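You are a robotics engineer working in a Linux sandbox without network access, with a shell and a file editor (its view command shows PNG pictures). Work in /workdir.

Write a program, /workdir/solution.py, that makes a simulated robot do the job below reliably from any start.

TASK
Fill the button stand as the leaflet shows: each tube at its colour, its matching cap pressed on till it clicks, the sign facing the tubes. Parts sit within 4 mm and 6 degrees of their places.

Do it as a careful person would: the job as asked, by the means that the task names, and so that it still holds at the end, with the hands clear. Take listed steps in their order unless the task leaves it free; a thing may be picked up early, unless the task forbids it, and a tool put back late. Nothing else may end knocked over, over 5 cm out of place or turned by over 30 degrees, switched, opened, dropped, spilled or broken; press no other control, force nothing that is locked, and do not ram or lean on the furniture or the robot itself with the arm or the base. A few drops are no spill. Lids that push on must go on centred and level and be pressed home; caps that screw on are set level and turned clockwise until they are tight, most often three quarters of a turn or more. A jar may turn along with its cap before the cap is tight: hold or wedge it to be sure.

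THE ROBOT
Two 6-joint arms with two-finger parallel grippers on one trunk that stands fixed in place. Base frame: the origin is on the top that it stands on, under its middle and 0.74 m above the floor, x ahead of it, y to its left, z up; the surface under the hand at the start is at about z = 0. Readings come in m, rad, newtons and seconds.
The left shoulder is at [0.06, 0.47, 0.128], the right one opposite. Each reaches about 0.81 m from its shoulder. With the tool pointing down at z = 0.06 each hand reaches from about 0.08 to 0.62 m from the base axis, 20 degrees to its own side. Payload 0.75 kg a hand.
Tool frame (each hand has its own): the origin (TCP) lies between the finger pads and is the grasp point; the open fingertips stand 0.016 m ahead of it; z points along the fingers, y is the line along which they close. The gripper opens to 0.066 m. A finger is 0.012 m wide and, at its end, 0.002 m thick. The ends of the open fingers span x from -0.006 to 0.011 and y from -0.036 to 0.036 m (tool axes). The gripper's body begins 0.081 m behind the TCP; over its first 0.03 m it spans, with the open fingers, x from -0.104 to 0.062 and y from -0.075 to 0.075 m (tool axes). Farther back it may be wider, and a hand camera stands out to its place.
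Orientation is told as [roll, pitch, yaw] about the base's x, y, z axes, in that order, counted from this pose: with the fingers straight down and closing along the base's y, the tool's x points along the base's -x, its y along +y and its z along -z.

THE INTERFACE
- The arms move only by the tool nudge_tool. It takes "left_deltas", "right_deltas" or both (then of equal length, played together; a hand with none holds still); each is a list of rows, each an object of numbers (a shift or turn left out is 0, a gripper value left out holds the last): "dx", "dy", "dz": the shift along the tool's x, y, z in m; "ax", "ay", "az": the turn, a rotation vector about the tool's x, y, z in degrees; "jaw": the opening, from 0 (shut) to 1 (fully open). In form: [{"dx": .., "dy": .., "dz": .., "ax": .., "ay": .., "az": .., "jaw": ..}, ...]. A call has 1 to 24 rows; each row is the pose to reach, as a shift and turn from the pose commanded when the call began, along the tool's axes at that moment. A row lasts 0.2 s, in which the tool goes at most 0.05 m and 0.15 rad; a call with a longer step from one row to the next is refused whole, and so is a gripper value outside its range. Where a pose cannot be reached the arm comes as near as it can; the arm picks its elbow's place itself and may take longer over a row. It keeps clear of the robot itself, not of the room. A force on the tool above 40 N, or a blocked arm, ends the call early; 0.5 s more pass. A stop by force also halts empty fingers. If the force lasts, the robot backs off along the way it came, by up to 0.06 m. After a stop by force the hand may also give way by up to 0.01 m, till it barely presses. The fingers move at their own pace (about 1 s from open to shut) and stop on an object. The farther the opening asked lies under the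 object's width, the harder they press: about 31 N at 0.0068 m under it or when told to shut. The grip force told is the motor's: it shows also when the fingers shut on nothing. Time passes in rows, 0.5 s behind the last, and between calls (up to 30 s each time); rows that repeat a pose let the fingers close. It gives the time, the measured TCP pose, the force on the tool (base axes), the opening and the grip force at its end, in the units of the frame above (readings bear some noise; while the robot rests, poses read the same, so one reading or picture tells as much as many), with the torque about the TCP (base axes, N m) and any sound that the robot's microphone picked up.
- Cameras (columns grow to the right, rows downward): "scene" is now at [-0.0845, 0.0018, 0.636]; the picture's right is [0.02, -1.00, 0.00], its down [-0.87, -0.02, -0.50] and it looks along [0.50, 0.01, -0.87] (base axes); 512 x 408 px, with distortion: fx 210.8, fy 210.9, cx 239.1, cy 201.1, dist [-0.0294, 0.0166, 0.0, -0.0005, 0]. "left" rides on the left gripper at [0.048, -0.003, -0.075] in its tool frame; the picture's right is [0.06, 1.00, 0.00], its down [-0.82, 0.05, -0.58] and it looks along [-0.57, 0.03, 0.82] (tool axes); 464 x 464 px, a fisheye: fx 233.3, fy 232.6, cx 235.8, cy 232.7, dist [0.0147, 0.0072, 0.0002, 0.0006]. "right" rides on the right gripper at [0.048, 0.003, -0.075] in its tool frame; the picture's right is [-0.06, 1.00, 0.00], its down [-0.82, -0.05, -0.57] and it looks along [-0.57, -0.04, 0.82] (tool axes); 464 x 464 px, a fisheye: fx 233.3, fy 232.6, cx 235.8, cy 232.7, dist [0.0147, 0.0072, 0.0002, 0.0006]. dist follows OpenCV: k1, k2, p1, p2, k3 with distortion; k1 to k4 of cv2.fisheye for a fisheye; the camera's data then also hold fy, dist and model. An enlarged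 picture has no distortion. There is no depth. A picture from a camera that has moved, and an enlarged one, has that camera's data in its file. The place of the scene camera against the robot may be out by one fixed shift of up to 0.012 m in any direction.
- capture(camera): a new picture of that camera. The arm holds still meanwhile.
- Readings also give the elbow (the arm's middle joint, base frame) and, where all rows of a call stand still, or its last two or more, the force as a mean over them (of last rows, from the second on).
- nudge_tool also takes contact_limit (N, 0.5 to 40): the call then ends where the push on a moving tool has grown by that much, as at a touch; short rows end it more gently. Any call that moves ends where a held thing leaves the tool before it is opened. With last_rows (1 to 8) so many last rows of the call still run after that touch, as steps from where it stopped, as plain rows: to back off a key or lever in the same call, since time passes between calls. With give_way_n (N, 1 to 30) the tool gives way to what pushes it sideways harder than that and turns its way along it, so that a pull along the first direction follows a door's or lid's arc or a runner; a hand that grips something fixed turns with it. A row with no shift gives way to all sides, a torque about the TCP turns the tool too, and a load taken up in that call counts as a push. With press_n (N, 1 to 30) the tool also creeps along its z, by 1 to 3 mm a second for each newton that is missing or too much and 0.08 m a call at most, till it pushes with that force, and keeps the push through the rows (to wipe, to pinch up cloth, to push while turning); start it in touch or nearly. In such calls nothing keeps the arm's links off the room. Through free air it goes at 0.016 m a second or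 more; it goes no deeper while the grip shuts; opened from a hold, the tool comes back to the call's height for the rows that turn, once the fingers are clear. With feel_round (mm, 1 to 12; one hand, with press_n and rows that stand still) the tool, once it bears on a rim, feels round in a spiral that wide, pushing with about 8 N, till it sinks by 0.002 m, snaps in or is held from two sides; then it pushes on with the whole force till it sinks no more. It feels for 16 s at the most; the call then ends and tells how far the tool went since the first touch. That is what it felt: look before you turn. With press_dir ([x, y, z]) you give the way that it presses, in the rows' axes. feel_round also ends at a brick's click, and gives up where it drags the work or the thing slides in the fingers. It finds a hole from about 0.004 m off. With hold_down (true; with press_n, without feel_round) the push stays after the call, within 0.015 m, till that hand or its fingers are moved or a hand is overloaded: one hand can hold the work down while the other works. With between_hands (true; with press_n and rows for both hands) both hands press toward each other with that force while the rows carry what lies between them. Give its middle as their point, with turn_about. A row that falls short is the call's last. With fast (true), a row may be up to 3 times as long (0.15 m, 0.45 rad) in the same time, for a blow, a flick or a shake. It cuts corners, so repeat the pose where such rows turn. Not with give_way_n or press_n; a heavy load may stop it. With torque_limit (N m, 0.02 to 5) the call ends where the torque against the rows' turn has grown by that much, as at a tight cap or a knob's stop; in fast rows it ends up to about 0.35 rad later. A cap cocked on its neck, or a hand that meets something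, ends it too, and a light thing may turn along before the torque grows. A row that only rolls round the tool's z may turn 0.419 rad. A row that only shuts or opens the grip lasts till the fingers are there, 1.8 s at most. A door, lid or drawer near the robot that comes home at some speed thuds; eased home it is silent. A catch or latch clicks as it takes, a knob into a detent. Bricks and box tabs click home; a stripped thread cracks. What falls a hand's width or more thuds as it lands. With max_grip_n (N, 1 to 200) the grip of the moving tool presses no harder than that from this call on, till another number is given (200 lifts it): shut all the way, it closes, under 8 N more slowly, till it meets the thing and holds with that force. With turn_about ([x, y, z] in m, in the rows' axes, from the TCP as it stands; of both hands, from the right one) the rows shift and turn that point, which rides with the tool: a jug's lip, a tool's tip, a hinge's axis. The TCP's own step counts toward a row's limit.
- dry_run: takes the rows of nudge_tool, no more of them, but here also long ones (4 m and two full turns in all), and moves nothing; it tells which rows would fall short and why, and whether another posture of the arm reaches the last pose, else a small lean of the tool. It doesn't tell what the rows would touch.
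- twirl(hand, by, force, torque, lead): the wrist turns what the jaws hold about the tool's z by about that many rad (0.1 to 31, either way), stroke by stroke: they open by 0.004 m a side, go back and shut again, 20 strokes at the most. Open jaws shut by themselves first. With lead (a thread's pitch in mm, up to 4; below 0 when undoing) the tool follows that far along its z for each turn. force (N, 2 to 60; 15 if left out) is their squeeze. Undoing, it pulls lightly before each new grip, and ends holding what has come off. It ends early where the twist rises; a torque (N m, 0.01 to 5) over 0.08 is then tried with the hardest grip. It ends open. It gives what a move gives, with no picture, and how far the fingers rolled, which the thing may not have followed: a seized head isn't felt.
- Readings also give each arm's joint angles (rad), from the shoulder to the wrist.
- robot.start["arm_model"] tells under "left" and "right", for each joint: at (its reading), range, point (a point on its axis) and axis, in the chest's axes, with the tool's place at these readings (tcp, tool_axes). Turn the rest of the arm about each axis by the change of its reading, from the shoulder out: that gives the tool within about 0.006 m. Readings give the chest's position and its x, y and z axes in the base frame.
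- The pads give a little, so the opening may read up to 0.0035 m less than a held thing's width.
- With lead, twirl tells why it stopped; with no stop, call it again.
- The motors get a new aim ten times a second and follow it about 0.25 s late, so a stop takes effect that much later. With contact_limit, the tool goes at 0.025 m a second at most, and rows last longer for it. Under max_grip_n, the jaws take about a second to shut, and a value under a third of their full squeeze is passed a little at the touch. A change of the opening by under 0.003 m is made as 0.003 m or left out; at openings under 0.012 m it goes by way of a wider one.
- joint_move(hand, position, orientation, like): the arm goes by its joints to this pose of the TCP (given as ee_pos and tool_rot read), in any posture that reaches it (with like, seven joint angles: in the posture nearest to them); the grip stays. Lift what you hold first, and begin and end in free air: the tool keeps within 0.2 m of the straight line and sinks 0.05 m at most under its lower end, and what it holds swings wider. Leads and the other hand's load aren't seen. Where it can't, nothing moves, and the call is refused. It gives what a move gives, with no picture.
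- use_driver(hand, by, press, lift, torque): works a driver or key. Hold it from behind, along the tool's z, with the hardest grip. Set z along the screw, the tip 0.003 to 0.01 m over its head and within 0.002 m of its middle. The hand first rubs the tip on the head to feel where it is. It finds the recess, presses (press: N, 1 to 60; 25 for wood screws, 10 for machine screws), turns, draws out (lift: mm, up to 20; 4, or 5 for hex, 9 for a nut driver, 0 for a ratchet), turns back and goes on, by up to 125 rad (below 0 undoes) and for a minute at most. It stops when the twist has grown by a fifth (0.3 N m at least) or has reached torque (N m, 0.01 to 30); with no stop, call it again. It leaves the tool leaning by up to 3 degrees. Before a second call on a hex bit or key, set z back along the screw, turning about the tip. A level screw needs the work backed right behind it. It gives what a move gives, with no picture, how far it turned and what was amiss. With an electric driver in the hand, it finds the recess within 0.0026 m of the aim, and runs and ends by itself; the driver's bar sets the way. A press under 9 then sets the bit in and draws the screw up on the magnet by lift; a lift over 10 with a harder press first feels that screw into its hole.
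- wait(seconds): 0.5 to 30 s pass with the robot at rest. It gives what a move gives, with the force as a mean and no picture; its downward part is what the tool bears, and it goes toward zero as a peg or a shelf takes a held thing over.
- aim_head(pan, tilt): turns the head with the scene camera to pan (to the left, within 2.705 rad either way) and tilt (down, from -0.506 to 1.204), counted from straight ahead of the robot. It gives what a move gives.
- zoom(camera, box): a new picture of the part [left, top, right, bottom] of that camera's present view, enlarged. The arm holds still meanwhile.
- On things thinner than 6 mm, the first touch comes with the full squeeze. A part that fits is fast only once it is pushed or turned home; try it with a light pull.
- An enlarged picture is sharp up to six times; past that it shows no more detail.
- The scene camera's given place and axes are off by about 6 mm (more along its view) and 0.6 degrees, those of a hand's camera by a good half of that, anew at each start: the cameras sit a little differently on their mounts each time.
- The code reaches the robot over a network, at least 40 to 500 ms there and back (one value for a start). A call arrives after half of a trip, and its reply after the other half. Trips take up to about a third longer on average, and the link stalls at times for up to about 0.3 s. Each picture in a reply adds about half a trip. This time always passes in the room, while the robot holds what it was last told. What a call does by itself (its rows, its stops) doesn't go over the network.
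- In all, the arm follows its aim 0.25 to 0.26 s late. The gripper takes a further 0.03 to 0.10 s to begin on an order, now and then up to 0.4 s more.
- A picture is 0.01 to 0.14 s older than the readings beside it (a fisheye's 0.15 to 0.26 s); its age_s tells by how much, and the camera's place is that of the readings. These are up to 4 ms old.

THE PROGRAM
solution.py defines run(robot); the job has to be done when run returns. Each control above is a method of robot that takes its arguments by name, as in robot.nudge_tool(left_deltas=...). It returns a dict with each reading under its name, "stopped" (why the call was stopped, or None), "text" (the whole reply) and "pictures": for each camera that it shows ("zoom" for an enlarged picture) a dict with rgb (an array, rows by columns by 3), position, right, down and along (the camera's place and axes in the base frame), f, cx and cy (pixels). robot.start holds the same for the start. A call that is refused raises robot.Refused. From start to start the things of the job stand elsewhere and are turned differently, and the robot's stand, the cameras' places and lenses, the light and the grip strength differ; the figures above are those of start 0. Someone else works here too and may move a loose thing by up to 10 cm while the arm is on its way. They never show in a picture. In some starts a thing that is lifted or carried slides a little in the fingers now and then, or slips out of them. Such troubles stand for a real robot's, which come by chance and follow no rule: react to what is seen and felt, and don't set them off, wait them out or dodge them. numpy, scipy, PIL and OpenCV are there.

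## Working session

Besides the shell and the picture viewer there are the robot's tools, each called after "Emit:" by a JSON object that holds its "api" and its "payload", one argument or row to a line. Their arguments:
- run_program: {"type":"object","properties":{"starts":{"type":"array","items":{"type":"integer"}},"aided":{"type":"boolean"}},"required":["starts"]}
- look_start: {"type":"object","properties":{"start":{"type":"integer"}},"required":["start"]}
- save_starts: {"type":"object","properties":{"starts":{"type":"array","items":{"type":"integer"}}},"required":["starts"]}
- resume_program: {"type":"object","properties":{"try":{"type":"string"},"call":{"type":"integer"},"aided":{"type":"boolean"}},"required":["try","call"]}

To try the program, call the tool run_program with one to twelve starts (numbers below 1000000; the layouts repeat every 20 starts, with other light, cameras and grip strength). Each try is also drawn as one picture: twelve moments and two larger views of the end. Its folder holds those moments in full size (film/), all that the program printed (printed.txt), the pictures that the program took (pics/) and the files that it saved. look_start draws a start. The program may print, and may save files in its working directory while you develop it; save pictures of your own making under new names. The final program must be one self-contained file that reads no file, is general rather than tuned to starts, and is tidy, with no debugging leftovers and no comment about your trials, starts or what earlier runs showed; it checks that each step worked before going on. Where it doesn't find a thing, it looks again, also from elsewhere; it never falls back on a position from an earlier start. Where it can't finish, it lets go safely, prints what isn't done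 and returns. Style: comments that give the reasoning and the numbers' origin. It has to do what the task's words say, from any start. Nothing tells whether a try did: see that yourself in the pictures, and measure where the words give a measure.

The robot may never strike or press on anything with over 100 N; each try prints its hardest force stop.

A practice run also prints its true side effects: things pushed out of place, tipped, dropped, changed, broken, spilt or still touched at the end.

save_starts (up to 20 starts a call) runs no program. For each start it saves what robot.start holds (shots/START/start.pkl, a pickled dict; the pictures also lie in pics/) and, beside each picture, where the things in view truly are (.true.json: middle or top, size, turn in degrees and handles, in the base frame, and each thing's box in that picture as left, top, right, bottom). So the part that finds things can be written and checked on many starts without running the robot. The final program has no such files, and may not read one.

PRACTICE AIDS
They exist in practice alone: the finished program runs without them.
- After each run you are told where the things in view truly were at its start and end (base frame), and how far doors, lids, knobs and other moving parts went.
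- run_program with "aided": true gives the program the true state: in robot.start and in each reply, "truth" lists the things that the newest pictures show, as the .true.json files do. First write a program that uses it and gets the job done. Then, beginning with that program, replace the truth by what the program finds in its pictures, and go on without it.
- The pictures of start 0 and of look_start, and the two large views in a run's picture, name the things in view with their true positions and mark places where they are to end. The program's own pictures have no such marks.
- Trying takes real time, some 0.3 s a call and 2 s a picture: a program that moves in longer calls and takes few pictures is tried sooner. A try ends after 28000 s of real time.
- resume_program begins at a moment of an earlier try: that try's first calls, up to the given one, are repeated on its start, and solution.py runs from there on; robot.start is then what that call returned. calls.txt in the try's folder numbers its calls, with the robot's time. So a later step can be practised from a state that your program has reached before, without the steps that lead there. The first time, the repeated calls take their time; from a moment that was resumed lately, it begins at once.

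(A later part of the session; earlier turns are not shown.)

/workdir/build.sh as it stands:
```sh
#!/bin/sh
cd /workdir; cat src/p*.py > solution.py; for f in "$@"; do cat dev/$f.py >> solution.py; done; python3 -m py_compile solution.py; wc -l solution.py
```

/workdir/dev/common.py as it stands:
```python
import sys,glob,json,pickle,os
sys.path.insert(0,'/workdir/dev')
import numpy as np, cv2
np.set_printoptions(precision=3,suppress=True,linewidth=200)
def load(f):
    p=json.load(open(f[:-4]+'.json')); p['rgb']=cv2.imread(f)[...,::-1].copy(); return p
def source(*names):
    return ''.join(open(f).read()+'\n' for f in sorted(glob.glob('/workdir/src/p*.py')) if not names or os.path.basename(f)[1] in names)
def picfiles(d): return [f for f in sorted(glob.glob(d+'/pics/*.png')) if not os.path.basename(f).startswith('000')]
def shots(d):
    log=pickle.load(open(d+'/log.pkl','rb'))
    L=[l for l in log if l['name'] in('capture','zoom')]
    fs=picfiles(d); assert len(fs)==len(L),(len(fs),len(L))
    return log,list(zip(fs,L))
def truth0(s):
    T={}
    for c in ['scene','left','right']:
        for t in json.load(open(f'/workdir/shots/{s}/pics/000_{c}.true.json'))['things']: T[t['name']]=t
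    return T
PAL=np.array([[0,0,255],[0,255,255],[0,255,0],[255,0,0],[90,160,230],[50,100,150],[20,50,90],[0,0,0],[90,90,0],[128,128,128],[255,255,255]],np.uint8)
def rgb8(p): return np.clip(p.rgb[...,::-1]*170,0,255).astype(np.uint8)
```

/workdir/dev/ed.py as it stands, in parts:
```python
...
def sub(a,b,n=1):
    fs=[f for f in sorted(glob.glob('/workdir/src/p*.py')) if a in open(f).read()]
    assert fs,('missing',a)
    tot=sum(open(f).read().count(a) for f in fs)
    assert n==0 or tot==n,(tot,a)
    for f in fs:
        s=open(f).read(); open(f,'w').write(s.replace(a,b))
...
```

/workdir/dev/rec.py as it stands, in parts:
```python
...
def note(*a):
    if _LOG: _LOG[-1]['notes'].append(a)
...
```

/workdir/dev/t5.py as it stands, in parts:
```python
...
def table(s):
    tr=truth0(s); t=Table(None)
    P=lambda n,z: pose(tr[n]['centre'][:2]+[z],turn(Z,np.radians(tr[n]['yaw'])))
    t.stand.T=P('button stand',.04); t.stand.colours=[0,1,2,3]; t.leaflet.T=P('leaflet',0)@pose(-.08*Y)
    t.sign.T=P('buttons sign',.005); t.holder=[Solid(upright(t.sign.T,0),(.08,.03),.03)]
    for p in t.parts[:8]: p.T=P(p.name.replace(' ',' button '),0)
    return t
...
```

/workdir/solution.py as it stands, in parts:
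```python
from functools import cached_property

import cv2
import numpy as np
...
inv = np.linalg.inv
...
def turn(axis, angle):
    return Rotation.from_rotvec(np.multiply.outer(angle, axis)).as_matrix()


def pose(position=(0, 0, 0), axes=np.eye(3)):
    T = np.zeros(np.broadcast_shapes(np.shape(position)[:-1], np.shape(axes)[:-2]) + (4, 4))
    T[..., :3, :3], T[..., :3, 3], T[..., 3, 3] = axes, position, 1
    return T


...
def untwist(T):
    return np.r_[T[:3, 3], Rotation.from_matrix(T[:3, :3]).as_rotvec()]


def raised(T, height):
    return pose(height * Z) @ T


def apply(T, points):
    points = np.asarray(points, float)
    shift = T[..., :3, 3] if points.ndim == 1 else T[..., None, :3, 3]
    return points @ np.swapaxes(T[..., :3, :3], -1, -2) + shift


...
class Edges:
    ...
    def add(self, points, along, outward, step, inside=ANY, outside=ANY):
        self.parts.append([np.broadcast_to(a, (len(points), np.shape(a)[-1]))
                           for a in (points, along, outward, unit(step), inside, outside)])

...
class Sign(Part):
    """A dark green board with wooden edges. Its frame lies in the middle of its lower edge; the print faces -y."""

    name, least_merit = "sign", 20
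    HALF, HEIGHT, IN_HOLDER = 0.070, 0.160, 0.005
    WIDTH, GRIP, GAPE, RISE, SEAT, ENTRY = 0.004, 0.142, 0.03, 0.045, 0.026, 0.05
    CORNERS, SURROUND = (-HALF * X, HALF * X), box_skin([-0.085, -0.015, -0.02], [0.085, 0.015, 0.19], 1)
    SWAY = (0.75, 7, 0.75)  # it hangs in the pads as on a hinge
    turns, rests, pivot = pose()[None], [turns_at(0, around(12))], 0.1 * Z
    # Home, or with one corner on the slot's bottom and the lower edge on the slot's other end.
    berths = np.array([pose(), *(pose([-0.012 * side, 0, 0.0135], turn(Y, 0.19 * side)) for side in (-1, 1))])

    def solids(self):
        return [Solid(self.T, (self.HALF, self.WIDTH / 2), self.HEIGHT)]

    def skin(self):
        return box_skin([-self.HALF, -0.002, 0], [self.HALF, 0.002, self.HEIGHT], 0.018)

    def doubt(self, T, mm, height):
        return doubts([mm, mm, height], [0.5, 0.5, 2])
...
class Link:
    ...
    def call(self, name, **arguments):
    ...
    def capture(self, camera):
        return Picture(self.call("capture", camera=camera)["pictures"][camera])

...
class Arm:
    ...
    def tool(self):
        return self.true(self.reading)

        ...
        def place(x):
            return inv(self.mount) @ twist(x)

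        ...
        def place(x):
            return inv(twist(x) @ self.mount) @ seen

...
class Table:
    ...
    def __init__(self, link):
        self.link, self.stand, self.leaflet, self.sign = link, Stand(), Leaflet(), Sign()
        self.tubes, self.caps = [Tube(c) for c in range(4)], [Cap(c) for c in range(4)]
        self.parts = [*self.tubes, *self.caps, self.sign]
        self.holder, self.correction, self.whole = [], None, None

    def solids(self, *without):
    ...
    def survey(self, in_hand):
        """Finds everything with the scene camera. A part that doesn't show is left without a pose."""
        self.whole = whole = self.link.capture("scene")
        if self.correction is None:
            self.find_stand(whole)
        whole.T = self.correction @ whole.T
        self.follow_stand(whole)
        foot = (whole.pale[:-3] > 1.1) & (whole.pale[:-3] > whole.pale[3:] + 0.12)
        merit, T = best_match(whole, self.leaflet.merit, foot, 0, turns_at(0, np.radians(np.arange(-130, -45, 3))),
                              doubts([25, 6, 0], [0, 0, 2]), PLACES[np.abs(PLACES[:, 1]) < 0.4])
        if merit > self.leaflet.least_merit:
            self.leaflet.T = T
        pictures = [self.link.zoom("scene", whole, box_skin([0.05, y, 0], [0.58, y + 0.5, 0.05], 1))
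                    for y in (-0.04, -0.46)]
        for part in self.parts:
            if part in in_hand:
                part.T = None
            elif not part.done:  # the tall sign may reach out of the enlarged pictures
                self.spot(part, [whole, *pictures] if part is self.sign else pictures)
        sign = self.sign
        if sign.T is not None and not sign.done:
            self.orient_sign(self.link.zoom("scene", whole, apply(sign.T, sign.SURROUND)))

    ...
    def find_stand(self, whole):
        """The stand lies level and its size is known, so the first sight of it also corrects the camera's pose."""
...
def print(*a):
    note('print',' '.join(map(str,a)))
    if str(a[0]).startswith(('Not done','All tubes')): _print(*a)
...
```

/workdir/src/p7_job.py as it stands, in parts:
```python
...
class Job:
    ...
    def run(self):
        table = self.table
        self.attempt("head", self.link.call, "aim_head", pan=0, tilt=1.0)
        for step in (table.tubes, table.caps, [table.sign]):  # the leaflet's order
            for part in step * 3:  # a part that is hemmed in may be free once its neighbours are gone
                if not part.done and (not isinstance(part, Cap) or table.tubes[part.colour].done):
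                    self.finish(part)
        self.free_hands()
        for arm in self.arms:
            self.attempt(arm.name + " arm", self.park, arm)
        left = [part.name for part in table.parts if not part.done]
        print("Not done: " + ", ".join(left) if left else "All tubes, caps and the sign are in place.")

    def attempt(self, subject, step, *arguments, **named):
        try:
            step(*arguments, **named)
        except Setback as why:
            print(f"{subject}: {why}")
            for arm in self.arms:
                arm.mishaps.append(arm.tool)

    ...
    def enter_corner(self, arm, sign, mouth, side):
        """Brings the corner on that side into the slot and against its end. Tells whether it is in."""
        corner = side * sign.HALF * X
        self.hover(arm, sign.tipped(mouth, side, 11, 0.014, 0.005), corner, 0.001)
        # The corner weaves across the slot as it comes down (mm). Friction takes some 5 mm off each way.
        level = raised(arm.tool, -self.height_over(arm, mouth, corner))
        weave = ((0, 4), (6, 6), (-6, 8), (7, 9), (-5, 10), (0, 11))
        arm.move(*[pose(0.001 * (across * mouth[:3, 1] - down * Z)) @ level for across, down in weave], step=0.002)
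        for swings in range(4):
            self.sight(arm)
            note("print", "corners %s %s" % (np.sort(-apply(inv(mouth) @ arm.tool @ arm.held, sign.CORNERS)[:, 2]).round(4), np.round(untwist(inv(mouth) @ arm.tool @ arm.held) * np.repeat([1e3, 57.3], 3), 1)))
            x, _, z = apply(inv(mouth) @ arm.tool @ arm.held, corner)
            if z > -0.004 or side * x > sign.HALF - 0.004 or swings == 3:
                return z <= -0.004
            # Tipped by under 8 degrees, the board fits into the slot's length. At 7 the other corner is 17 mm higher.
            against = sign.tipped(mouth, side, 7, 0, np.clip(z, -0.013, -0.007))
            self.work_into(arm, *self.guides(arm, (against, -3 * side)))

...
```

```bash
cd /workdir/dev; python3 lg.py 033_start147 396-470 'buttons sign' | grep -v 'settle nudg' | sed -e 's/| stand[^|]*//g' | cut -c1-250
```

```text
396 er>put_sign>enter_corner>sight capt r 
397 ter_corner>sight>outside_views zoom s | sign [-0.3 4.9 -1.8][-0.9 -3.6 1.1] 97/0.30 | sign [0.7 -0.2 -0.2][-0.2 -3.6 0.3] 95/0.30 | sign [2.1 -0.8 1.2][0.7 -13.1 -0.0] 11/0.04 | sign [0.7 -0.3 -0.2][-0.1 -3.6 0.4] 93/0.29 | sign [0.7 -0.2 -0.2][-
398 ter_corner>sight>outside_views zoom l | sign [-0.3 4.9 -1.8][-0.9 -3.6 1.1] 97/0.30 | sign [0.7 -0.2 -0.2][-0.2 -3.6 0.3] 95/0.30 | sign [2.1 -0.8 1.2][0.7 -13.1 -0.0] 11/0.04 | sign [0.7 -0.3 -0.2][-0.1 -3.6 0.4] 93/0.29 | sign [0.7 -0.2 -0.2][-
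399 deliver>put_sign nudg r n19 p[265.2 34.2 173.8] F[-3.6 -4.4 9.4] o3.0
400 deliver>put_sign>sight capt r 
401 r>put_sign>sight>outside_views zoom s | sign [4.1 0.1 0.8][-0.9 -13.5 0.2] 102/0.35 | sign [-0.0 -0.7 -1.4][0.4 0.4 -0.3] 20/0.07 | sign [2.4 1.8 0.3][0.7 -12.7 1.3] 79/0.27 | sign [1.3 2.6 -1.5][0.2 -9.1 0.4] 30/0.11 | sign [0.4 -0.9 -0.7][0.7 -
402 r>put_sign>sight>outside_views zoom l | sign [4.1 0.1 0.8][-0.9 -13.5 0.2] 102/0.35 | sign [-0.0 -0.7 -1.4][0.4 0.4 -0.3] 20/0.07 | sign [2.4 1.8 0.3][0.7 -12.7 1.3] 79/0.27 | sign [1.3 2.6 -1.5][0.2 -9.1 0.4] 30/0.11 | sign [0.4 -0.9 -0.7][0.7 -
403 deliver>put_sign>work_into nudg r n5 p[266.3 34.8 173.5] F[-2.7 -5.3 5.9] o3.0
404 deliver>put_sign>work_into nudg r n5 p[266.6 34.4 173.5] F[-1.6 -3.6 4.4] o3.0
405 deliver>put_sign>work_into nudg r n5 p[266.8 34.5 173.6] F[-2.7 -2.3 2.5] o3.0
406 deliver>put_sign>work_into nudg r n5 p[266.7 35.2 173.5] F[-1.7 1.8 7.2] o3.0
407 deliver>put_sign>let_go>jaws nudg r n1 p[267.9 34.4 173.9] F[-0.5 -1.8 0.8] o34.0
408 deliver>put_sign>let_go nudg r n8 p[268.9 32.9 218.5] F[-1.1 -5.4 -1.9] o34.0
409 deliver>put_sign>park>travel nudg r n24 p[285.1 -434.6 264.6] F[1.0 0.6 0.9] o65.9
410 deliver>put_sign>park>travel nudg r n1 p[281.4 -439.6 265.2] F[2.8 0.8 0.4] o65.9
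411 _sign>check_sign>outside_views zoom s | sign [0.0 4.5 0.9][-0.7 1.6 -0.6] 44/0.17 | sign [-0.8 2.2 2.1][-2.4 -0.2 0.8] 68/0.26 | sign [-3.8 2.3 0.4][-3.4 -0.2 -0.2] 167/0.49 | sign [-0.6 2.2 1.0][-3.4 -0.1 -0.3] 152/0.44 | sign [-1.4 4.9 -1.7][-0
412 _sign>check_sign>outside_views zoom l | sign [0.0 4.5 0.9][-0.7 1.6 -0.6] 44/0.17 | sign [-0.8 2.2 2.1][-2.4 -0.2 0.8] 68/0.26 | sign [-3.8 2.3 0.4][-3.4 -0.2 -0.2] 167/0.49 | sign [-0.6 2.2 1.0][-3.4 -0.1 -0.3] 152/0.44 | sign [-1.4 4.9 -1.7][-0
413 survey>park>travel nudg l n15 p[281.0 439.8 268.1] F[1.7 0.4 1.5] o65.6
414 survey>survey capt s
415 survey>survey zoom s 
416 survey>survey zoom s
417 survey>survey zoom s
418 post_watcher>park>travel nudg l n15 p[285.7 315.4 312.8] F[1.0 -1.1 -0.2] o65.6
419 post_watcher capt l
420 post_watcher zoom l 
421 check_sign>outside_views zoom s | sign [-1.0 4.3 1.3][-0.9 0.9 -1.2] 97/0.31 | sign [-0.7 1.9 0.5][-2.3 0.1 0.7] 71/0.27 | sign [-6.6 5.1 -1.9][0.1 -0.3 1.2] 137/0.49 | sign [0.6 2.0 -0.3][-3.4 0.1 -0.4] 153/0.45 | sign [-3.4 3.7 -2.7][-1.4 0.5 -
422 check_sign>outside_views zoom l | sign [-1.0 4.3 1.3][-0.9 0.9 -1.2] 97/0.31 | sign [-0.7 1.9 0.5][-2.3 0.1 0.7] 71/0.27 | sign [-6.6 5.1 -1.9][0.1 -0.3 1.2] 137/0.49 | sign [0.6 2.0 -0.3][-3.4 0.1 -0.4] 153/0.45 | sign [-3.4 3.7 -2.7][-1.4 0.5 -
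423 locate>seek>vantage>travel nudg l n9 p[277.6 240.1 203.1] F[0.1 -0.3 0.7] o65.6
424 locate>seek>vantage capt l
425 locate>seek>park>travel nudg l n11 p[278.6 439.0 263.6] F[0.9 -0.4 -1.3] o65.6
426 locate>seek>vantage>travel nudg r n12 p[280.5 -246.2 203.3] F[0.8 0.0 0.1] o65.9
427 locate>seek>vantage capt r
428 locate>seek>park>travel nudg r n11 p[276.5 -436.1 261.7] F[-0.3 0.2 -1.5] o65.9
429 locate>seek>vantage>travel nudg l n18 p[431.3 127.4 198.3] F[-2.5 2.5 -2.0] o65.6
430 locate>seek>vantage capt l | sign [5.4 -0.4 -0.0][0.0 -0.1 0.3] 10/0.11 | sign [-1.2 0.1 -0.0][-0.0 -0.0 -0.0] 3/0.04
431 locate>seek>park>travel nudg l n18 p[283.6 437.6 269.9] F[2.1 -2.1 1.7] o65.6
432 locate>seek>vantage>travel nudg r n18 p[430.5 -126.1 198.2] F[-2.5 -3.1 -2.1] o65.9
433 locate>seek>vantage capt r
434 locate>seek>park>travel nudg r n18 p[282.4 -438.6 267.5] F[1.7 0.8 0.9] o65.9
435 locate>seek>vantage>travel nudg l n16 p[142.0 181.6 199.0] F[0.9 -0.4 1.4] o65.6
436 locate>seek>vantage capt l
437 locate>seek>park>travel nudg l n16 p[277.7 439.7 258.6] F[0.1 -0.1 -1.5] o65.6
438 locate>seek>vantage>travel nudg r n16 p[145.2 -179.6 200.7] F[-0.8 0.5 1.0] o65.9
439 locate>seek>vantage capt r | sign [-0.1 0.3 -0.7][0.1 0.5 -0.6] 43/0.20 | sign [-0.1 0.3 -0.7][0.1 0.5 -0.6] 43/0.20
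440 locate>seek>park>travel nudg r n16 p[276.4 -439.0 261.6] F[0.3 1.1 -0.6] o65.9
441 locate>seek>vantage>travel nudg l n6 p[322.7 425.6 203.5] F[2.4 0.2 0.1] o65.6
442 locate>seek>vantage capt l
443 locate>seek>park>travel nudg l n6 p[274.8 440.7 266.2] F[-1.6 -0.1 -1.4] o65.6
444 locate>seek>vantage>travel nudg r n6 p[323.2 -428.3 204.3] F[1.5 0.7 2.1] o65.9
445 locate>seek>vantage capt r || sign: no camera shows it
446 survey>park>travel nudg r n6 p[274.1 -438.6 265.3] F[-1.6 1.1 -0.7] o65.9
447 survey>survey capt s
448 survey>survey zoom s 
449 survey>survey zoom s
450 survey>survey zoom s
451 post_watcher>park>travel nudg l n15 p[287.4 315.9 314.5] F[-0.7 0.0 -1.1] o65.6
452 post_watcher capt l
453 post_watcher zoom l 
454 check_sign>outside_views zoom s | sign [-4.1 4.5 1.5][-0.8 0.0 -1.1] 92/0.29 | sign [-0.5 1.8 -0.2][-2.3 1.0 0.6] 72/0.28 | sign [-6.8 2.1 -1.6][-3.4 0.1 -0.2] 228/0.69 | sign [-3.5 4.8 -2.0][-0.8 0.6 -1.4] 87/0.26 | sign [-0.6 2.6 0.8][-2.6 -1.4
455 check_sign>outside_views zoom l | sign [-4.1 4.5 1.5][-0.8 0.0 -1.1] 92/0.29 | sign [-0.5 1.8 -0.2][-2.3 1.0 0.6] 72/0.28 | sign [-6.8 2.1 -1.6][-3.4 0.1 -0.2] 228/0.69 | sign [-3.5 4.8 -2.0][-0.8 0.6 -1.4] 87/0.26 | sign [-0.6 2.6 0.8][-2.6 -1.4
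456 approach>travel nudg l n19 p[281.2 38.5 221.7] F[0.0 3.5 -1.1] o33.5
457 grasp capt l | sign [2.0 -2.9 -0.7][0.0 -0.0 -0.3] 41/0.44 | sign [0.0 0.1 0.1][0.0 0.0 -3.2] 23/0.25
460 grasp capt l | sign [-3.5 -0.9 -1.7][0.0 0.0 -0.1] 30/0.33 | sign [-3.4 -0.9 -1.8][0.0 0.0 -0.1] 30/0.33
461 grasp zoom s | sign [-2.3 4.7 -0.3][0.4 -0.0 1.3] 57/0.30 | sign [-2.3 -0.3 -0.1][-0.1 -0.0 -0.4] 69/0.36
463 grasp capt l | sign [1.7 -0.7 0.4][0.0 -0.0 -0.2] 28/0.15 | sign [1.5 -0.7 0.5][0.0 -0.0 -0.2] 28/0.29
464 grasp zoom s | sign [1.0 5.0 0.0][0.3 0.0 1.5] 56/0.29 | sign [-2.3 1.1 -0.0][-0.2 0.0 0.8] 72/0.38
465 grasp>lower nudg l n11 p[277.5 36.4 181.5] F[0.1 -0.8 1.5] o33.5 contact=6
466 grasp>lower nudg l n2 p[277.2 37.6 172.9] F[-0.2 -0.3 1.3] o33.5 contact=6
467 grasp>jaws nudg l n1 p[277.1 38.1 171.9] F[-0.5 2.1 1.8] o3.0
468  nudg l n8 p[277.3 37.5 205.4] F[-0.9 1.5 -1.7] o3.0
469  nudg l n2 p[277.1 37.8 213.8] F[-0.5 -1.2 -2.3] o3.0
470 _sign>post_watcher>park>travel nudg r n15 p[287.0 -315.2 312.0] F[-1.4 0.2 -1.7] o65.9
```

```bash
cd /workdir/dev; python3 lg.py 033_start148 158-186 'red cap' | grep -v 'settle nudg' | sed -e 's/| stand[^|]*//g' | cut -c1-220; python3 lg.py 033_start144 104-130 'yellow tube' | grep -v 'settle nudg' | sed -e 's/| stand[^|]*//g' | cut -c1-220
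```

```text
161 grasp capt r | red cap [3.6 -0.1 0.8][-0.0 0.0 -0.0] 94/0.89 <redcap [316 -172 10] t0>
162 grasp>lower nudg r n10 p[325.3 -172.9 20.7] F[-1.0 -0.1 1.7] o60.1 contact=6 <redcap [316 -172 10] t0>
163 grasp capt r | red cap [0.4 -0.4 0.7][-0.3 0.1 -0.0] 91/0.86 <redcap [316 -172 10] t0>
164 grasp>jaws nudg r n1 p[325.2 -173.0 20.2] F[-1.3 -0.2 6.6] o36.6 <redcap [316 -172 10] t0>
165  nudg r n7 p[321.0 -177.9 48.7] F[0.7 0.7 -2.5] o36.6 <redcap [312 -178 38] t2>
166  nudg r n2 p[325.0 -173.4 61.4] F[0.3 0.8 -1.6] o36.6 <redcap [317 -173 51] t0>
167 deliver>travel nudg r n14 p[296.1 -91.5 142.5] F[-1.1 -2.4 -0.8] o0.0 STOP stopped in row 7 (.. the held thing left the  || red cap: the red cap left the fingers <redcap [232 -234 10] t2>
168 survey>park>travel nudg r n18 p[281.0 -440.3 266.6] F[1.6 0.9 0.3] o65.7 <redcap [232 -236 10] t0>
169 survey>survey capt s <redcap [232 -236 10] t0>
170 survey>survey zoom s 
171 survey>survey zoom s | green cap [-3.7 -1.3 -2.8][0.0 -0.1 1.7] 39/0.37 | green cap [-3.7 -1.3 -2.8][0.0 -0.1 1.6] 36/0.34 <redcap [232 -236 10] t0>
172 survey>survey zoom s | green cap [1.2 -0.2 0.9][-0.0 0.0 0.4] 47/0.44 | green cap [1.2 -0.2 0.9][-0.0 0.0 0.4] 47/0.44 | green cap [-0.4 -3.4 1.0][-0.0 0.0 2.5] 45/0.42 | green cap [-0.1 -2.8 0.9][-0.0 0.0 3.3] 43/0.
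173 survey>survey zoom s | sign [-9.6 -5.8 -2.4][0.3 -0.3 -2.5] 184/0.95 <redcap [232 -236 10] t0>
174 approach>travel nudg r n15 p[237.9 -239.1 62.0] F[0.5 -0.3 0.7] o59.7 <redcap [232 -236 10] t0>
175 grasp capt r | red cap [4.1 -0.8 0.1][-0.1 0.0 0.0] 93/0.88 <redcap [232 -236 10] t0>
178 grasp capt r | red cap [3.9 -0.5 0.1][0.0 0.1 -0.0] 93/0.88 <redcap [232 -236 10] t0>
179 grasp>lower nudg r n10 p[242.4 -237.6 21.2] F[1.1 -0.2 1.3] o59.7 contact=6 <redcap [232 -236 10] t0>
180 grasp capt r | red cap [0.3 -0.8 0.9][-0.2 0.2 -0.0] 99/0.93 <redcap [232 -236 10] t0>
181 grasp>jaws nudg r n1 p[242.2 -237.6 20.7] F[-0.2 -0.1 3.5] o36.3 <redcap [232 -236 10] t0>
182  nudg r n8 p[238.4 -242.3 53.0] F[-1.0 -0.1 -2.1] o36.3 <redcap [229 -241 42] t1>
183  nudg r n2 p[242.2 -237.4 60.2] F[0.2 1.0 -1.9] o36.3 <redcap [233 -236 49] t0>
184 deliver>travel nudg r n14 p[198.9 6.7 181.6] F[-0.1 -3.6 -1.7] o36.0 <redcap [193 7 173] t1>
185 deliver>put_cap>sight capt r | red cap [-0.6 -0.0 -0.6][0.0 0.4 -0.0] 92/0.87 | red cap [-0.6 -0.0 -0.6][0.0 0.5 -0.0] 92/0.87 | red tube [-0.7 0.3 -0.3][-2.0 1.2 -0.0] 80/0.49 | red tube [-0.4 -0.1 -0.2][-2.9 0.6 0.
105 grasp capt r | yellow tube [-0.8 2.9 -0.5][-0.2 -0.0 -0.0] 130/0.80 <yelube [186 4 45] t0>
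106 grasp>lower nudg r n13 p[192.0 5.9 74.8] F[0.6 0.7 1.4] o54.0 contact=6 <yelube [186 4 45] t0>
107 grasp capt r | yellow tube [-0.4 -0.4 2.0][0.0 0.0 -0.0] 132/0.81 <yelube [186 4 45] t0>
108 grasp>jaws nudg r n1 p[193.0 4.9 73.9] F[-1.3 -1.9 2.2] o30.4 <yelube [188 3 45] t0>
109  nudg r n9 p[192.0 1.1 107.5] F[0.9 0.3 -1.8] o30.4 <yelube [187 -1 79] t2>
110  nudg r n5 p[193.5 5.5 128.2] F[0.5 0.9 -1.2] o0.0 STOP stopped in row 5 (.. the held thing left the  || yellow tube: the yellow tube left the fingers <yelube [187 4 45] t0>
111 survey>park>travel nudg r n23 p[277.5 -439.4 265.9] F[1.5 1.6 0.6] o66.1 <yelube [187 4 45] t0>
112 survey>survey capt s <yelube [187 4 45] t0>
113 survey>survey zoom s 
114 survey>survey zoom s | green cap [0.9 -0.7 0.1][0.0 -0.0 1.1] 42/0.40 | green cap [1.3 -1.2 0.3][-0.0 0.0 2.2] 44/0.42 <yelube [187 4 45] t0>
115 survey>survey zoom s <yelube [187 4 45] t0>
116 survey>survey zoom s | sign [-0.3 2.1 -2.7][0.2 0.4 0.0] 173/0.89 <yelube [187 4 45] t0>
117 approach>travel nudg r n24 p[203.8 -5.3 123.8] F[1.0 0.3 2.0] o54.0 <yelube [187 4 45] t0>
118 grasp capt r | yellow tube [-0.9 4.4 -1.9][-0.2 0.2 -0.0] 134/0.82 <yelube [187 4 45] t0>
121 grasp capt r | yellow tube [-0.8 4.4 -0.9][-0.0 0.3 0.0] 125/0.77 <yelube [187 4 45] t0>
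122 grasp>lower nudg r n13 p[195.9 3.9 72.7] F[-0.1 -0.9 1.6] o54.0 contact=6 <yelube [187 4 45] t0>
123 grasp capt r | yellow tube [-0.9 -0.6 2.5][0.1 -0.1 -0.0] 124/0.76 <yelube [187 4 45] t0>
124 grasp>jaws nudg r n1 p[196.0 3.2 70.9] F[0.2 -0.9 0.2] o30.2 <yelube [188 2 45] t0>
125  nudg r n9 p[195.9 -0.9 106.3] F[0.7 -0.6 -2.5] o30.2 <yelube [188 -2 80] t2>
126  nudg r n5 p[196.5 4.0 125.4] F[-0.3 -0.1 -1.6] o0.0 STOP stopped in row 5 (.. the held thing left the  || yellow tube: the yellow tube left the fingers <yelube [188 2 45] t0>
127 survey>park>travel nudg r n23 p[281.0 -443.0 264.7] F[1.8 0.3 1.3] o66.1 <yelube [188 2 45] t0>
128 survey>survey capt s <yelube [188 2 45] t0>
129 survey>survey zoom s 
130 survey>survey zoom s | green cap [1.6 0.5 1.2][-0.0 0.0 2.6] 41/0.39 | green cap [1.5 0.6 1.2][-0.0 0.0 2.5] 41/0.39 <yelube [188 2 45] t0>
```

```bash
cd /workdir/dev; python3 sm.py 033_start147 v | tail -14 | cut -c1-200; python3 lg.py 033_start147 411-411 | cut -c1-900;  python3 lg.py 033_start147 421-421 | cut -c1-900; python3 lg.py 033_start147 454-454 | cut -c1-900; python3 dr.py 033_start147 411,412,421,422,454,455 1.0 '' plain 2>&1 | tail -2; cat dr.py | head -40
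```

```text
     344:blue cap is off by [-0.7  1.   0. ]
     391:corners [-0.0066  0.0189] [ 11.6  -3.7  -6.2  -0.5 -10.5  -0. ]
     398:corners [-0.0073  0.0109] [ 3.1 -3.9 -1.8 -0.4 -7.5 -0.1]
     402:corners [-0.0014  0.0264] [  5.9   4.2 -12.5  -0.1 -11.4   1.2]
     412:end False
     412:sign: it isn't seen down in its slot
     422:end False
     445:sign: no camera shows it
     455:end [  5.   -3.7  12.1  -3.4 -10.8   0.2]
     488:corners [-0.0174  0.0093] [ 13.5  -1.1   4.   -0.6 -11.    0.4]
     495:corners [-0.0096  0.0101] [ 2.6 -1.4 -0.2 -0.6 -8.1  0.7]
     499:corners [0.0176 0.0265] [  4.   -3.3 -22.1  -0.9  -3.6   0.6]
     510:end [ 1.1 -3.4 -0.4 -2.7  0.1  0.1]
     511:All tubes, caps and the sign are in place.
411 _sign>check_sign>outside_views zoom s | sign [0.0 4.5 0.9][-0.7 1.6 -0.6] 44/0.17 | sign [-0.8 2.2 2.1][-2.4 -0.2 0.8] 68/0.26 | sign [-3.8 2.3 0.4][-3.4 -0.2 -0.2] 167/0.49 | sign [-0.6 2.2 1.0][-3.4 -0.1 -0.3] 152/0.44 | sign [-1.4 4.9 -1.7][-0.9 0.1 -1.2] 88/0.26 | sign [-0.7 2.7 1.1][-2.5 -0.9 0.7] 75/0.27
421 check_sign>outside_views zoom s | sign [-1.0 4.3 1.3][-0.9 0.9 -1.2] 97/0.31 | sign [-0.7 1.9 0.5][-2.3 0.1 0.7] 71/0.27 | sign [-6.6 5.1 -1.9][0.1 -0.3 1.2] 137/0.49 | sign [0.6 2.0 -0.3][-3.4 0.1 -0.4] 153/0.45 | sign [-3.4 3.7 -2.7][-1.4 0.5 -0.4] 46/0.17 | sign [-1.2 2.5 1.4][-2.4 -1.0 0.7] 72/0.26
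454 check_sign>outside_views zoom s | sign [-4.1 4.5 1.5][-0.8 0.0 -1.1] 92/0.29 | sign [-0.5 1.8 -0.2][-2.3 1.0 0.6] 72/0.28 | sign [-6.8 2.1 -1.6][-3.4 0.1 -0.2] 228/0.69 | sign [-3.5 4.8 -2.0][-0.8 0.6 -1.4] 87/0.26 | sign [-0.6 2.6 0.8][-2.6 -1.4 0.7] 75/0.22
                                                                                         ~~~^^^^^^^^^^^^^
ValueError: invalid literal for int() with base 10: ''
from lg import *
def thing_of(n):
    if n=='sign': return Sign()
    if n=='stand': s=Stand(); s.colours=[0,1,2,3]; return s
    if n=='fingers': return None
    c,k=n.split(); return {'tube':Tube,'cap':Cap}[k](COLOURS.index(c))
def picture(l,log):
    w=None
    if l['name']=='zoom':
        p=[k for k in log[:l['n']] if k['name']=='capture' and k['kw']['camera']==l['kw']['camera']][-1]; w=Picture(load(p['file'])).white
    return Picture(load(l['file']),w)
def overlay(pic,items,sc=2):
    im=cv2.resize(rgb8(pic),None,fx=sc,fy=sc,interpolation=cv2.INTER_CUBIC)
    for th,C in items:
        e=(th.edges if th else finger_edges)(inv(C)[:3,3])
        for p in pic.pixels(apply(C,e.arrays()[0])): cv2.circle(im,tuple(np.rint(np.clip((p+.5)*sc-.5,-9,5000)).astype(int)),1,(255,0,255),-1)
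        for p in match_edges(pic,C,e,2)[1]: cv2.circle(im,tuple(np.rint((p+.5)*sc-.5).astype(int)),1,(0,255,0),-1)
    return im
def draw(l,log,sc=2,plain=False):
    im=overlay(picture(l,log),[] if plain else [(thing_of(n[1]['thing']),n[1]['C']) for n in l['notes'] if n[0]=='fit'],sc)
    cv2.putText(im,str(l['n']),(im.shape[1]//2-20,20),0,.7,(0,255,255),2); return im
def tile(ims,cols):
    h=max(i.shape[0] for i in ims); w=max(i.shape[1] for i in ims)
    W=np.zeros((h*((len(ims)+cols-1)//cols),w*cols,3),np.uint8)
    for k,i in enumerate(ims): W[h*(k//cols):h*(k//cols)+i.shape[0],w*(k%cols):w*(k%cols)+i.shape[1]]=i
    return W
if __name__=='__main__':
    # dr.py run n,n,n [scale] [crop] [plain]
    log=getlog(rundir(sys.argv[1])); sc=float(sys.argv[3]) if len(sys.argv)>3 else 1; cr=int(sys.argv[4]) if len(sys.argv)>4 else 0
    ims=[draw(log[int(n)-1],log,sc,len(sys.argv)>5) for n in sys.argv[2].split(',')]
    if cr: ims=[i[:int(370*sc),int(cr*sc):-int(cr*sc)] for i in ims]
    cv2.imwrite('/workdir/view/a.png',tile(ims,min(len(ims),max(1,1900//ims[0].shape[1]))))
```

```bash
cd /workdir/dev; python3 dr.py 033_start147 411,412,454,455 0.9 0 plain
```

```text
(no output)
```

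View /workdir/view/a.png

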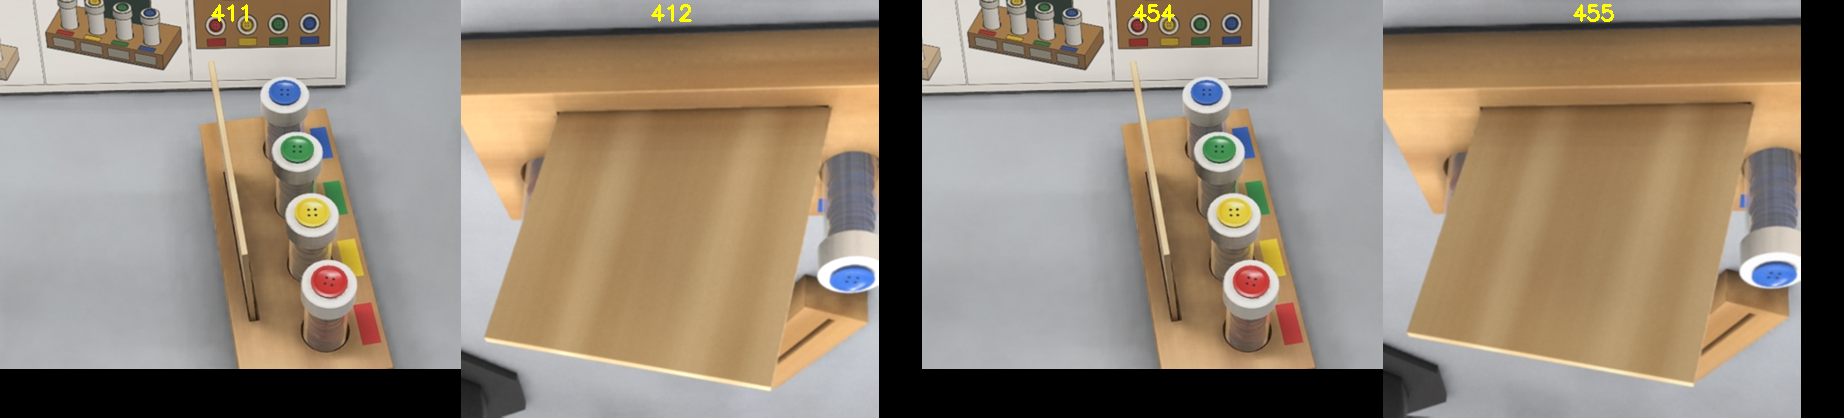

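```bash
cd /workdir/dev; cat w3.py; python3 w3.py 025 026 027 028 029 030 031 | cut -c1-200
```

```text
from lg import *
import re
for d in sorted(glob.glob('/workdir/runs/02[3-7]_*')+glob.glob('/workdir/runs/03[1-9]_*')+glob.glob('/workdir/runs/04*')):
    if len(sys.argv)>1 and not any(os.path.basename(d).startswith(a) for a in sys.argv[1:]): continue
    if not os.path.exists(d+'/log.pkl'): continue
    log=pickle.load(open(d+'/log.pkl','rb')); o=[]; last=''
    for l in log:
        if l['name']=='nudge_tool': last=l['where'].split('>')[-1]
        for n in l['notes']:
            if n[0]=='print' and n[1].startswith('corners'):
                v=[float(x) for x in re.findall(r'-?\d+\.?\d*(?:e-?\d+)?',n[1])]
                s=np.sign(v[6])
                o.append(f"{'W' if last=='work_into' else 'm'}({v[0]*1e3:.0f},{v[1]*1e3:.0f} x{v[2]*s:.0f} t{abs(v[6]):.0f})")
            elif n[0]=='print' and n[1].startswith('sign'): o.append(n[1][5:28])
    if o: print(d[-12:].replace('_start',':'),' '.join(o)[:230])
025:120 m(-22,6 x-11 t12) m(20,24 x2 t1)
025:121 m(-14,12 x-13 t10) m(14,23 x-0 t4) m(25,26 x0 t0)
025:122 m(-12,16 x-12 t11) m(16,18 x1 t1) m(25,26 x1 t0)
025:123 m(-11,16 x-12 t11) m(14,15 x3 t0) m(24,24 x-4 t0)
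025:124 m(-8,18 x-11 t11) m(19,25 x0 t2)
025:125 m(-5,21 x-10 t11) m(13,14 x-13 t0)  no camera shows its fa m(-15,12 x-15 t11) m(10,21 x-18 t4) m(19,21 x-2 t1)  it isn't seen down in  m(-8,19 x-14 t11) m(18,23 x1 t2) m(25,27 x-1 t1)
025:126 m(-6,21 x-12 t11) m(21,25 x-0 t2)
025:127 m(-14,13 x-12 t11) m(15,24 x0 t4) m(25,25 x1 t0)
025:128 m(-18,-0 x-6 t7) m(-20,7 x-11 t11) m(14,24 x-1 t4) m(26,26 x0 t0)
025:129 m(-19,9 x-12 t12) m(23,24 x2 t0)
026:125  the right arm has no f m(-12,15 x-13 t11) W(-4,14 x-1 t7) m(19,24 x-1 t2)
027:130 m(-12,15 x-12 t11) W(-5,12 x-1 t7) m(17,22 x-1 t2) m(24,25 x-0 t0)
027:131 m(-19,9 x-13 t12) W(-8,10 x0 t8)  no camera shows its fa m(-18,11 x-12 t12) W(-9,10 x0 t8) m(17,22 x-0 t2) m(22,24 x-2 t1)
027:132 m(-15,14 x-13 t12) W(-5,11 x0 t6) m(15,25 x-1 t4) m(25,26 x-1 t0)
027:133 m(-20,7 x-14 t11) W(-12,5 x-1 t7) m(12,21 x-0 t4) m(25,26 x1 t1)
027:134 m(-14,13 x-11 t11) W(-3,15 x1 t7) m(16,20 x-0 t2) m(25,26 x1 t0)
027:135 m(-14,12 x-10 t11) W(-6,13 x-1 t8) m(21,25 x-1 t2)
027:136 m(-5,22 x-12 t11) W(-4,14 x-1 t7) m(11,22 x-2 t4) m(24,26 x-1 t1)
027:137 m(-15,11 x-14 t11) W(-6,11 x-0 t7) m(21,24 x1 t1)
027:138  it isn't where it was  neither hand can get a  it isn't where it was  it isn't where it was  it isn't where it was  it isn't where it was  neither hand can get a  it isn't where it was  it is
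027:139 m(-18,10 x-12 t11) W(-9,9 x0 t8) m(21,26 x-1 t2)
031:130 m(-12,13 x-10 t11) W(-6,12 x-2 t8) m(14,23 x-4 t4) m(22,22 x-1 t0)
031:138 m(-11,17 x-16 t12) W(-8,14 x-6 t9) m(-1,11 x-1 t5)  it isn't seen down in  m(-6,22 x-12 t11) W(-2,14 x0 t6)  no camera shows its fa m(-9,17 x-11 t11) W(-2,13 x2 t6)  no camera shows its fa  th
```

```bash
cd /workdir; cp -r src old/src_i; cd dev; cat rec.py | head -70; cat ed.py; cd ..; awk 'length>120 {print FILENAME":"FNR": "length}' src/*.py | tr '\n' ' '; python3 -m pyflakes --version; python3 -m pycodestyle --version; python3 -m black --version; python3 --version
```

```text
# ======== development recorder (not part of the final program)
import pickle as _pk, traceback as _tb, sys as _sys
_LOG=[]; _NOTES=[]
def _where():
    return '>'.join(f.name for f in _tb.extract_stack() if f.name in vars(Job) and f.name not in('run','work_on') and f.name not in('attempt','finish') or f.name in('settle','lower','jaws'))
_call0=Link.call
def _call(self,name,**kw):
    r=_call0(self,name,**kw)
    e=dict(n=len(_LOG)+1,name=name,where=_where(),kw={k:(v if 'deltas' not in k else (len(v),v[-1])) for k,v in kw.items()},stopped=r['stopped'],text=r['text'],truth=r.get('truth'),
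           state={k:v for k,v in self.state.items() if k.startswith(('left_','right_','clock'))},notes=[])
    j=_JOB[0]
    if hasattr(j,'table'):
        e['arms']={a.name:dict(tool=a.tool,mount=a.mount.copy(),held=a.held,load=a.load and a.load.name) for a in j.arms}; e['stand']=j.table.stand.T
    _LOG.append(e)
    return r
Link.call=_call
def note(*a):
    if _LOG: _LOG[-1]['notes'].append(a)
_fit0=Fit.__init__
def _fit(self,views,cov,start,*a):
    _fit0(self,views,cov,start,*a)
    for pic,ed,place in views:
        _LOG[pic.n-1]['notes'].append(('fit',dict(thing=getattr(getattr(ed,'__self__',None),'name','fingers'),x=self.x,start=start,hits=self.hits,share=self.share,C=place(self.x),C0=place(0*self.x),T=pic.T@place(self.x),white=pic.white,cov=cov,cam=pic.T)))
_pic0=Picture.__init__
def _pic(self,*a):
    _pic0(self,*a); self.n=len(_LOG)
Picture.__init__=_pic
Fit.__init__=_fit
_print=print
def print(*a):
    note('print',' '.join(map(str,a)))
    if str(a[0]).startswith(('Not done','All tubes')): _print(*a)
_JOB=[None]
_init0=Job.__init__
def _init(self,robot):
    _JOB[0]=self; _init0(self,robot)
Job.__init__=_init
_run0=run
def run(robot):
    try: _run0(robot)
    finally: _pk.dump(_LOG,open('log.pkl','wb'))
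import glob
def sub(a,b,n=1):
    fs=[f for f in sorted(glob.glob('/workdir/src/p*.py')) if a in open(f).read()]
    assert fs,('missing',a)
    tot=sum(open(f).read().count(a) for f in fs)
    assert n==0 or tot==n,(tot,a)
    for f in fs:
        s=open(f).read(); open(f,'w').write(s.replace(a,b))
def between(a,b,new):
    fs=[f for f in sorted(glob.glob('/workdir/src/p*.py')) if a in open(f).read()]
    assert len(fs)==1,(fs,a)
    s=open(fs[0]).read(); assert s.count(a)==1,a
    i=s.index(a); j=s.index(b,i+len(a)) if b else len(s)
    open(fs[0],'w').write(s[:i]+new+s[j:])
src/p3_things.py:53: 123 src/p3_things.py:85: 122 src/p3_things.py:100: 123 src/p3_things.py:114: 122 src/p3_things.py:178: 121 src/p3_things.py:207: 124 src/p3_things.py:266: 130 src/p3_things.py:292: 121 src/p3_things.py:293: 124 src/p3_things.py:415: 139 src/p3_things.py:421: 129 src/p4_arm.py:194: 122 src/p5_plan.py:29: 122 src/p6_table.py:140: 125 src/p6_table.py:144: 126 src/p6_table.py:149: 122 src/p6_table.py:165: 124 src/p6_table.py:166: 130 src/p7_job.py:91: 133 src/p7_job.py:181: 131 src/p7_job.py:191: 126 src/p7_job.py:196: 122 src/p7_job.py:213: 125 src/p7_job.py:240: 122 src/p7_job.py:241: 132 src/p7_job.py:253: 125 src/p7_job.py:428: 121 src/p7_job.py:437: 205 src/p7_job.py:465: 209 src/p7_job.py:496: 130 Python 3.13.15
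python3.13: No module named pyflakes
python3.13: No module named pycodestyle
python3.13: No module named black
```

```bash
cd /workdir; ./build.sh >/dev/null; python3 - <<'E'
import ast,re,collections
src=open('solution.py').read(); t=ast.parse(src)
defs=set()
for n in ast.walk(t):
    if isinstance(n,(ast.FunctionDef,ast.ClassDef)): defs.add(n.name)
    if isinstance(n,ast.Name) and isinstance(n.ctx,ast.Store): defs.add(n.id)
    if isinstance(n,ast.Attribute) and isinstance(n.ctx,ast.Store): defs.add(n.attr)
used=collections.Counter()
for n in ast.walk(t):
    if isinstance(n,ast.Name) and isinstance(n.ctx,ast.Load): used[n.id]+=1
    if isinstance(n,ast.Attribute) and isinstance(n.ctx,ast.Load): used[n.attr]+=1
print('unused',sorted(d for d in defs if not used[d]))
for n in ast.walk(t):
    if isinstance(n,ast.FunctionDef):
        names={x.id for x in ast.walk(n) if isinstance(x,ast.Name) and isinstance(x.ctx,ast.Load)}
        u=[a.arg for a in n.args.args if a.arg not in names and a.arg!='self']
        st={x.id for x in ast.walk(n) if isinstance(x,ast.Name) and isinstance(x.ctx,ast.Store)}-names-{'_'}
        if u or st: print(n.name,n.lineno,u,st)
print('nodoc',[n.name for n in ast.walk(t) if isinstance(n,(ast.FunctionDef,ast.ClassDef)) and not ast.get_docstring(n) and n.end_lineno-n.lineno>5])
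E
```

```text
unused ['_', '__init__']
finger_edges 829 ['eye'] set()
shows 417 ['pic', 'T'] set()
certainty 514 ['pictures', 'T'] set()
doubt 699 ['T'] set()
grips 707 ['T'] set()
nodoc ['Tube', 'Cap', 'Job', '__init__', '__init__', 'edges', 'merit', '__init__', 'edges', 'edges', 'call', '__init__', 'orient_sign', 'run', 'attempt', 'survey', 'travel', 'deliver', 'put_tube', 'put_cap', 'set_down']
```

```bash
cd /workdir/dev; python3 - <<'E'
from ed import *
# ---- behaviour
sub("if z > -0.004 or side * x > sign.HALF - 0.004 or swings == 3:","if z > -0.004 or side * x > sign.HALF - 0.003 or swings == 3:")
sub('''    # Home, or with one corner on the slot's bottom and the lower edge on the slot's other end.
    berths = np.array([pose(), *(pose([-0.012 * side, 0, 0.0135], turn(Y, 0.19 * side)) for side in (-1, 1))])
''','''    # Home, or wedged: one corner on the slot's bottom, the lower edge on the slot's other end (26 mm in 137).
    berths = np.array([pose(), *(pose([-slid * side, 0, 0.0135], turn(Y, 0.19 * side))
                                 for side in (-1, 1) for slid in (0.004, 0.012))])
''')
sub('''        self.attempt("head", self.link.call, "aim_head", pan=0, tilt=1.0)
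''','')
sub('''    def attempt(self, subject, step, *arguments, **named):
        try:
            step(*arguments, **named)
''','''    def attempt(self, subject, step, *arguments):
        try:
            step(*arguments)
''')
sub('''        self.holder, self.correction, self.whole = [], None, None
''','''        self.holder = []  # the sign's holder, as solids
        self.whole = self.correction = None  # the scene camera's newest whole picture, and the error of its pose
        self.aims = cycle([(0, 1.0), (0.2, 0.9), (-0.2, 1.1)])  # the head's pan and tilt; the first shows all in reach
''')
sub('''        self.whole = whole = self.link.capture("scene")
        if self.correction is None:
            self.find_stand(whole)
''','''        if self.correction is None:  # till the stand is found, each look is from another aim
            pan, tilt = next(self.aims)
            self.link.call("aim_head", pan=pan, tilt=tilt)
        self.whole = whole = self.link.capture("scene")
        if self.correction is None:
            self.find_stand(whole)
''')
sub("from functools import cached_property\n","from functools import cached_property\nfrom itertools import cycle\n")
# ---- debugging lines out
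import re,glob
p='/workdir/src/p7_job.py'; s=open(p).read()
s=''.join(l for l in s.splitlines(True) if not re.match(r'\s*(note\(|print\("end"|print\(f"\{part.name\} is off by)',l))
open(p,'w').write(s)
E
cat >> rec.py <<'E'
_sight0=Job.sight
def _sight(self,arm,needed=True):
    r=_sight0(self,arm,needed)
    if isinstance(arm.load,Sign) and _tb.extract_stack()[-2].name in('put_sign','enter_corner'):
        M=inv(raised(self.table.place(arm.load),Sign.SEAT))@arm.tool@arm.held
        note('print','corners %s %s'%(np.sort(-apply(M,Sign.CORNERS)[:,2]).round(4),np.round(untwist(M)*np.repeat([1e3,57.3],3),1)))
    return r
Job.sight=_sight
E
cd ..; ./build.sh; cp solution.py old/before_tidy.py; grep -n "note(\|print(" solution.py
```

```text
1863 solution.py
1385:        print("Not done: " + ", ".join(left) if left else "All tubes, caps and the sign are in place.")
1391:            print(f"{subject}: {why}")
1674:            print(f"{tube.name}: it met the hole's rim")
1706:            print(f"{cap.name}: it met the tube's rim")
```

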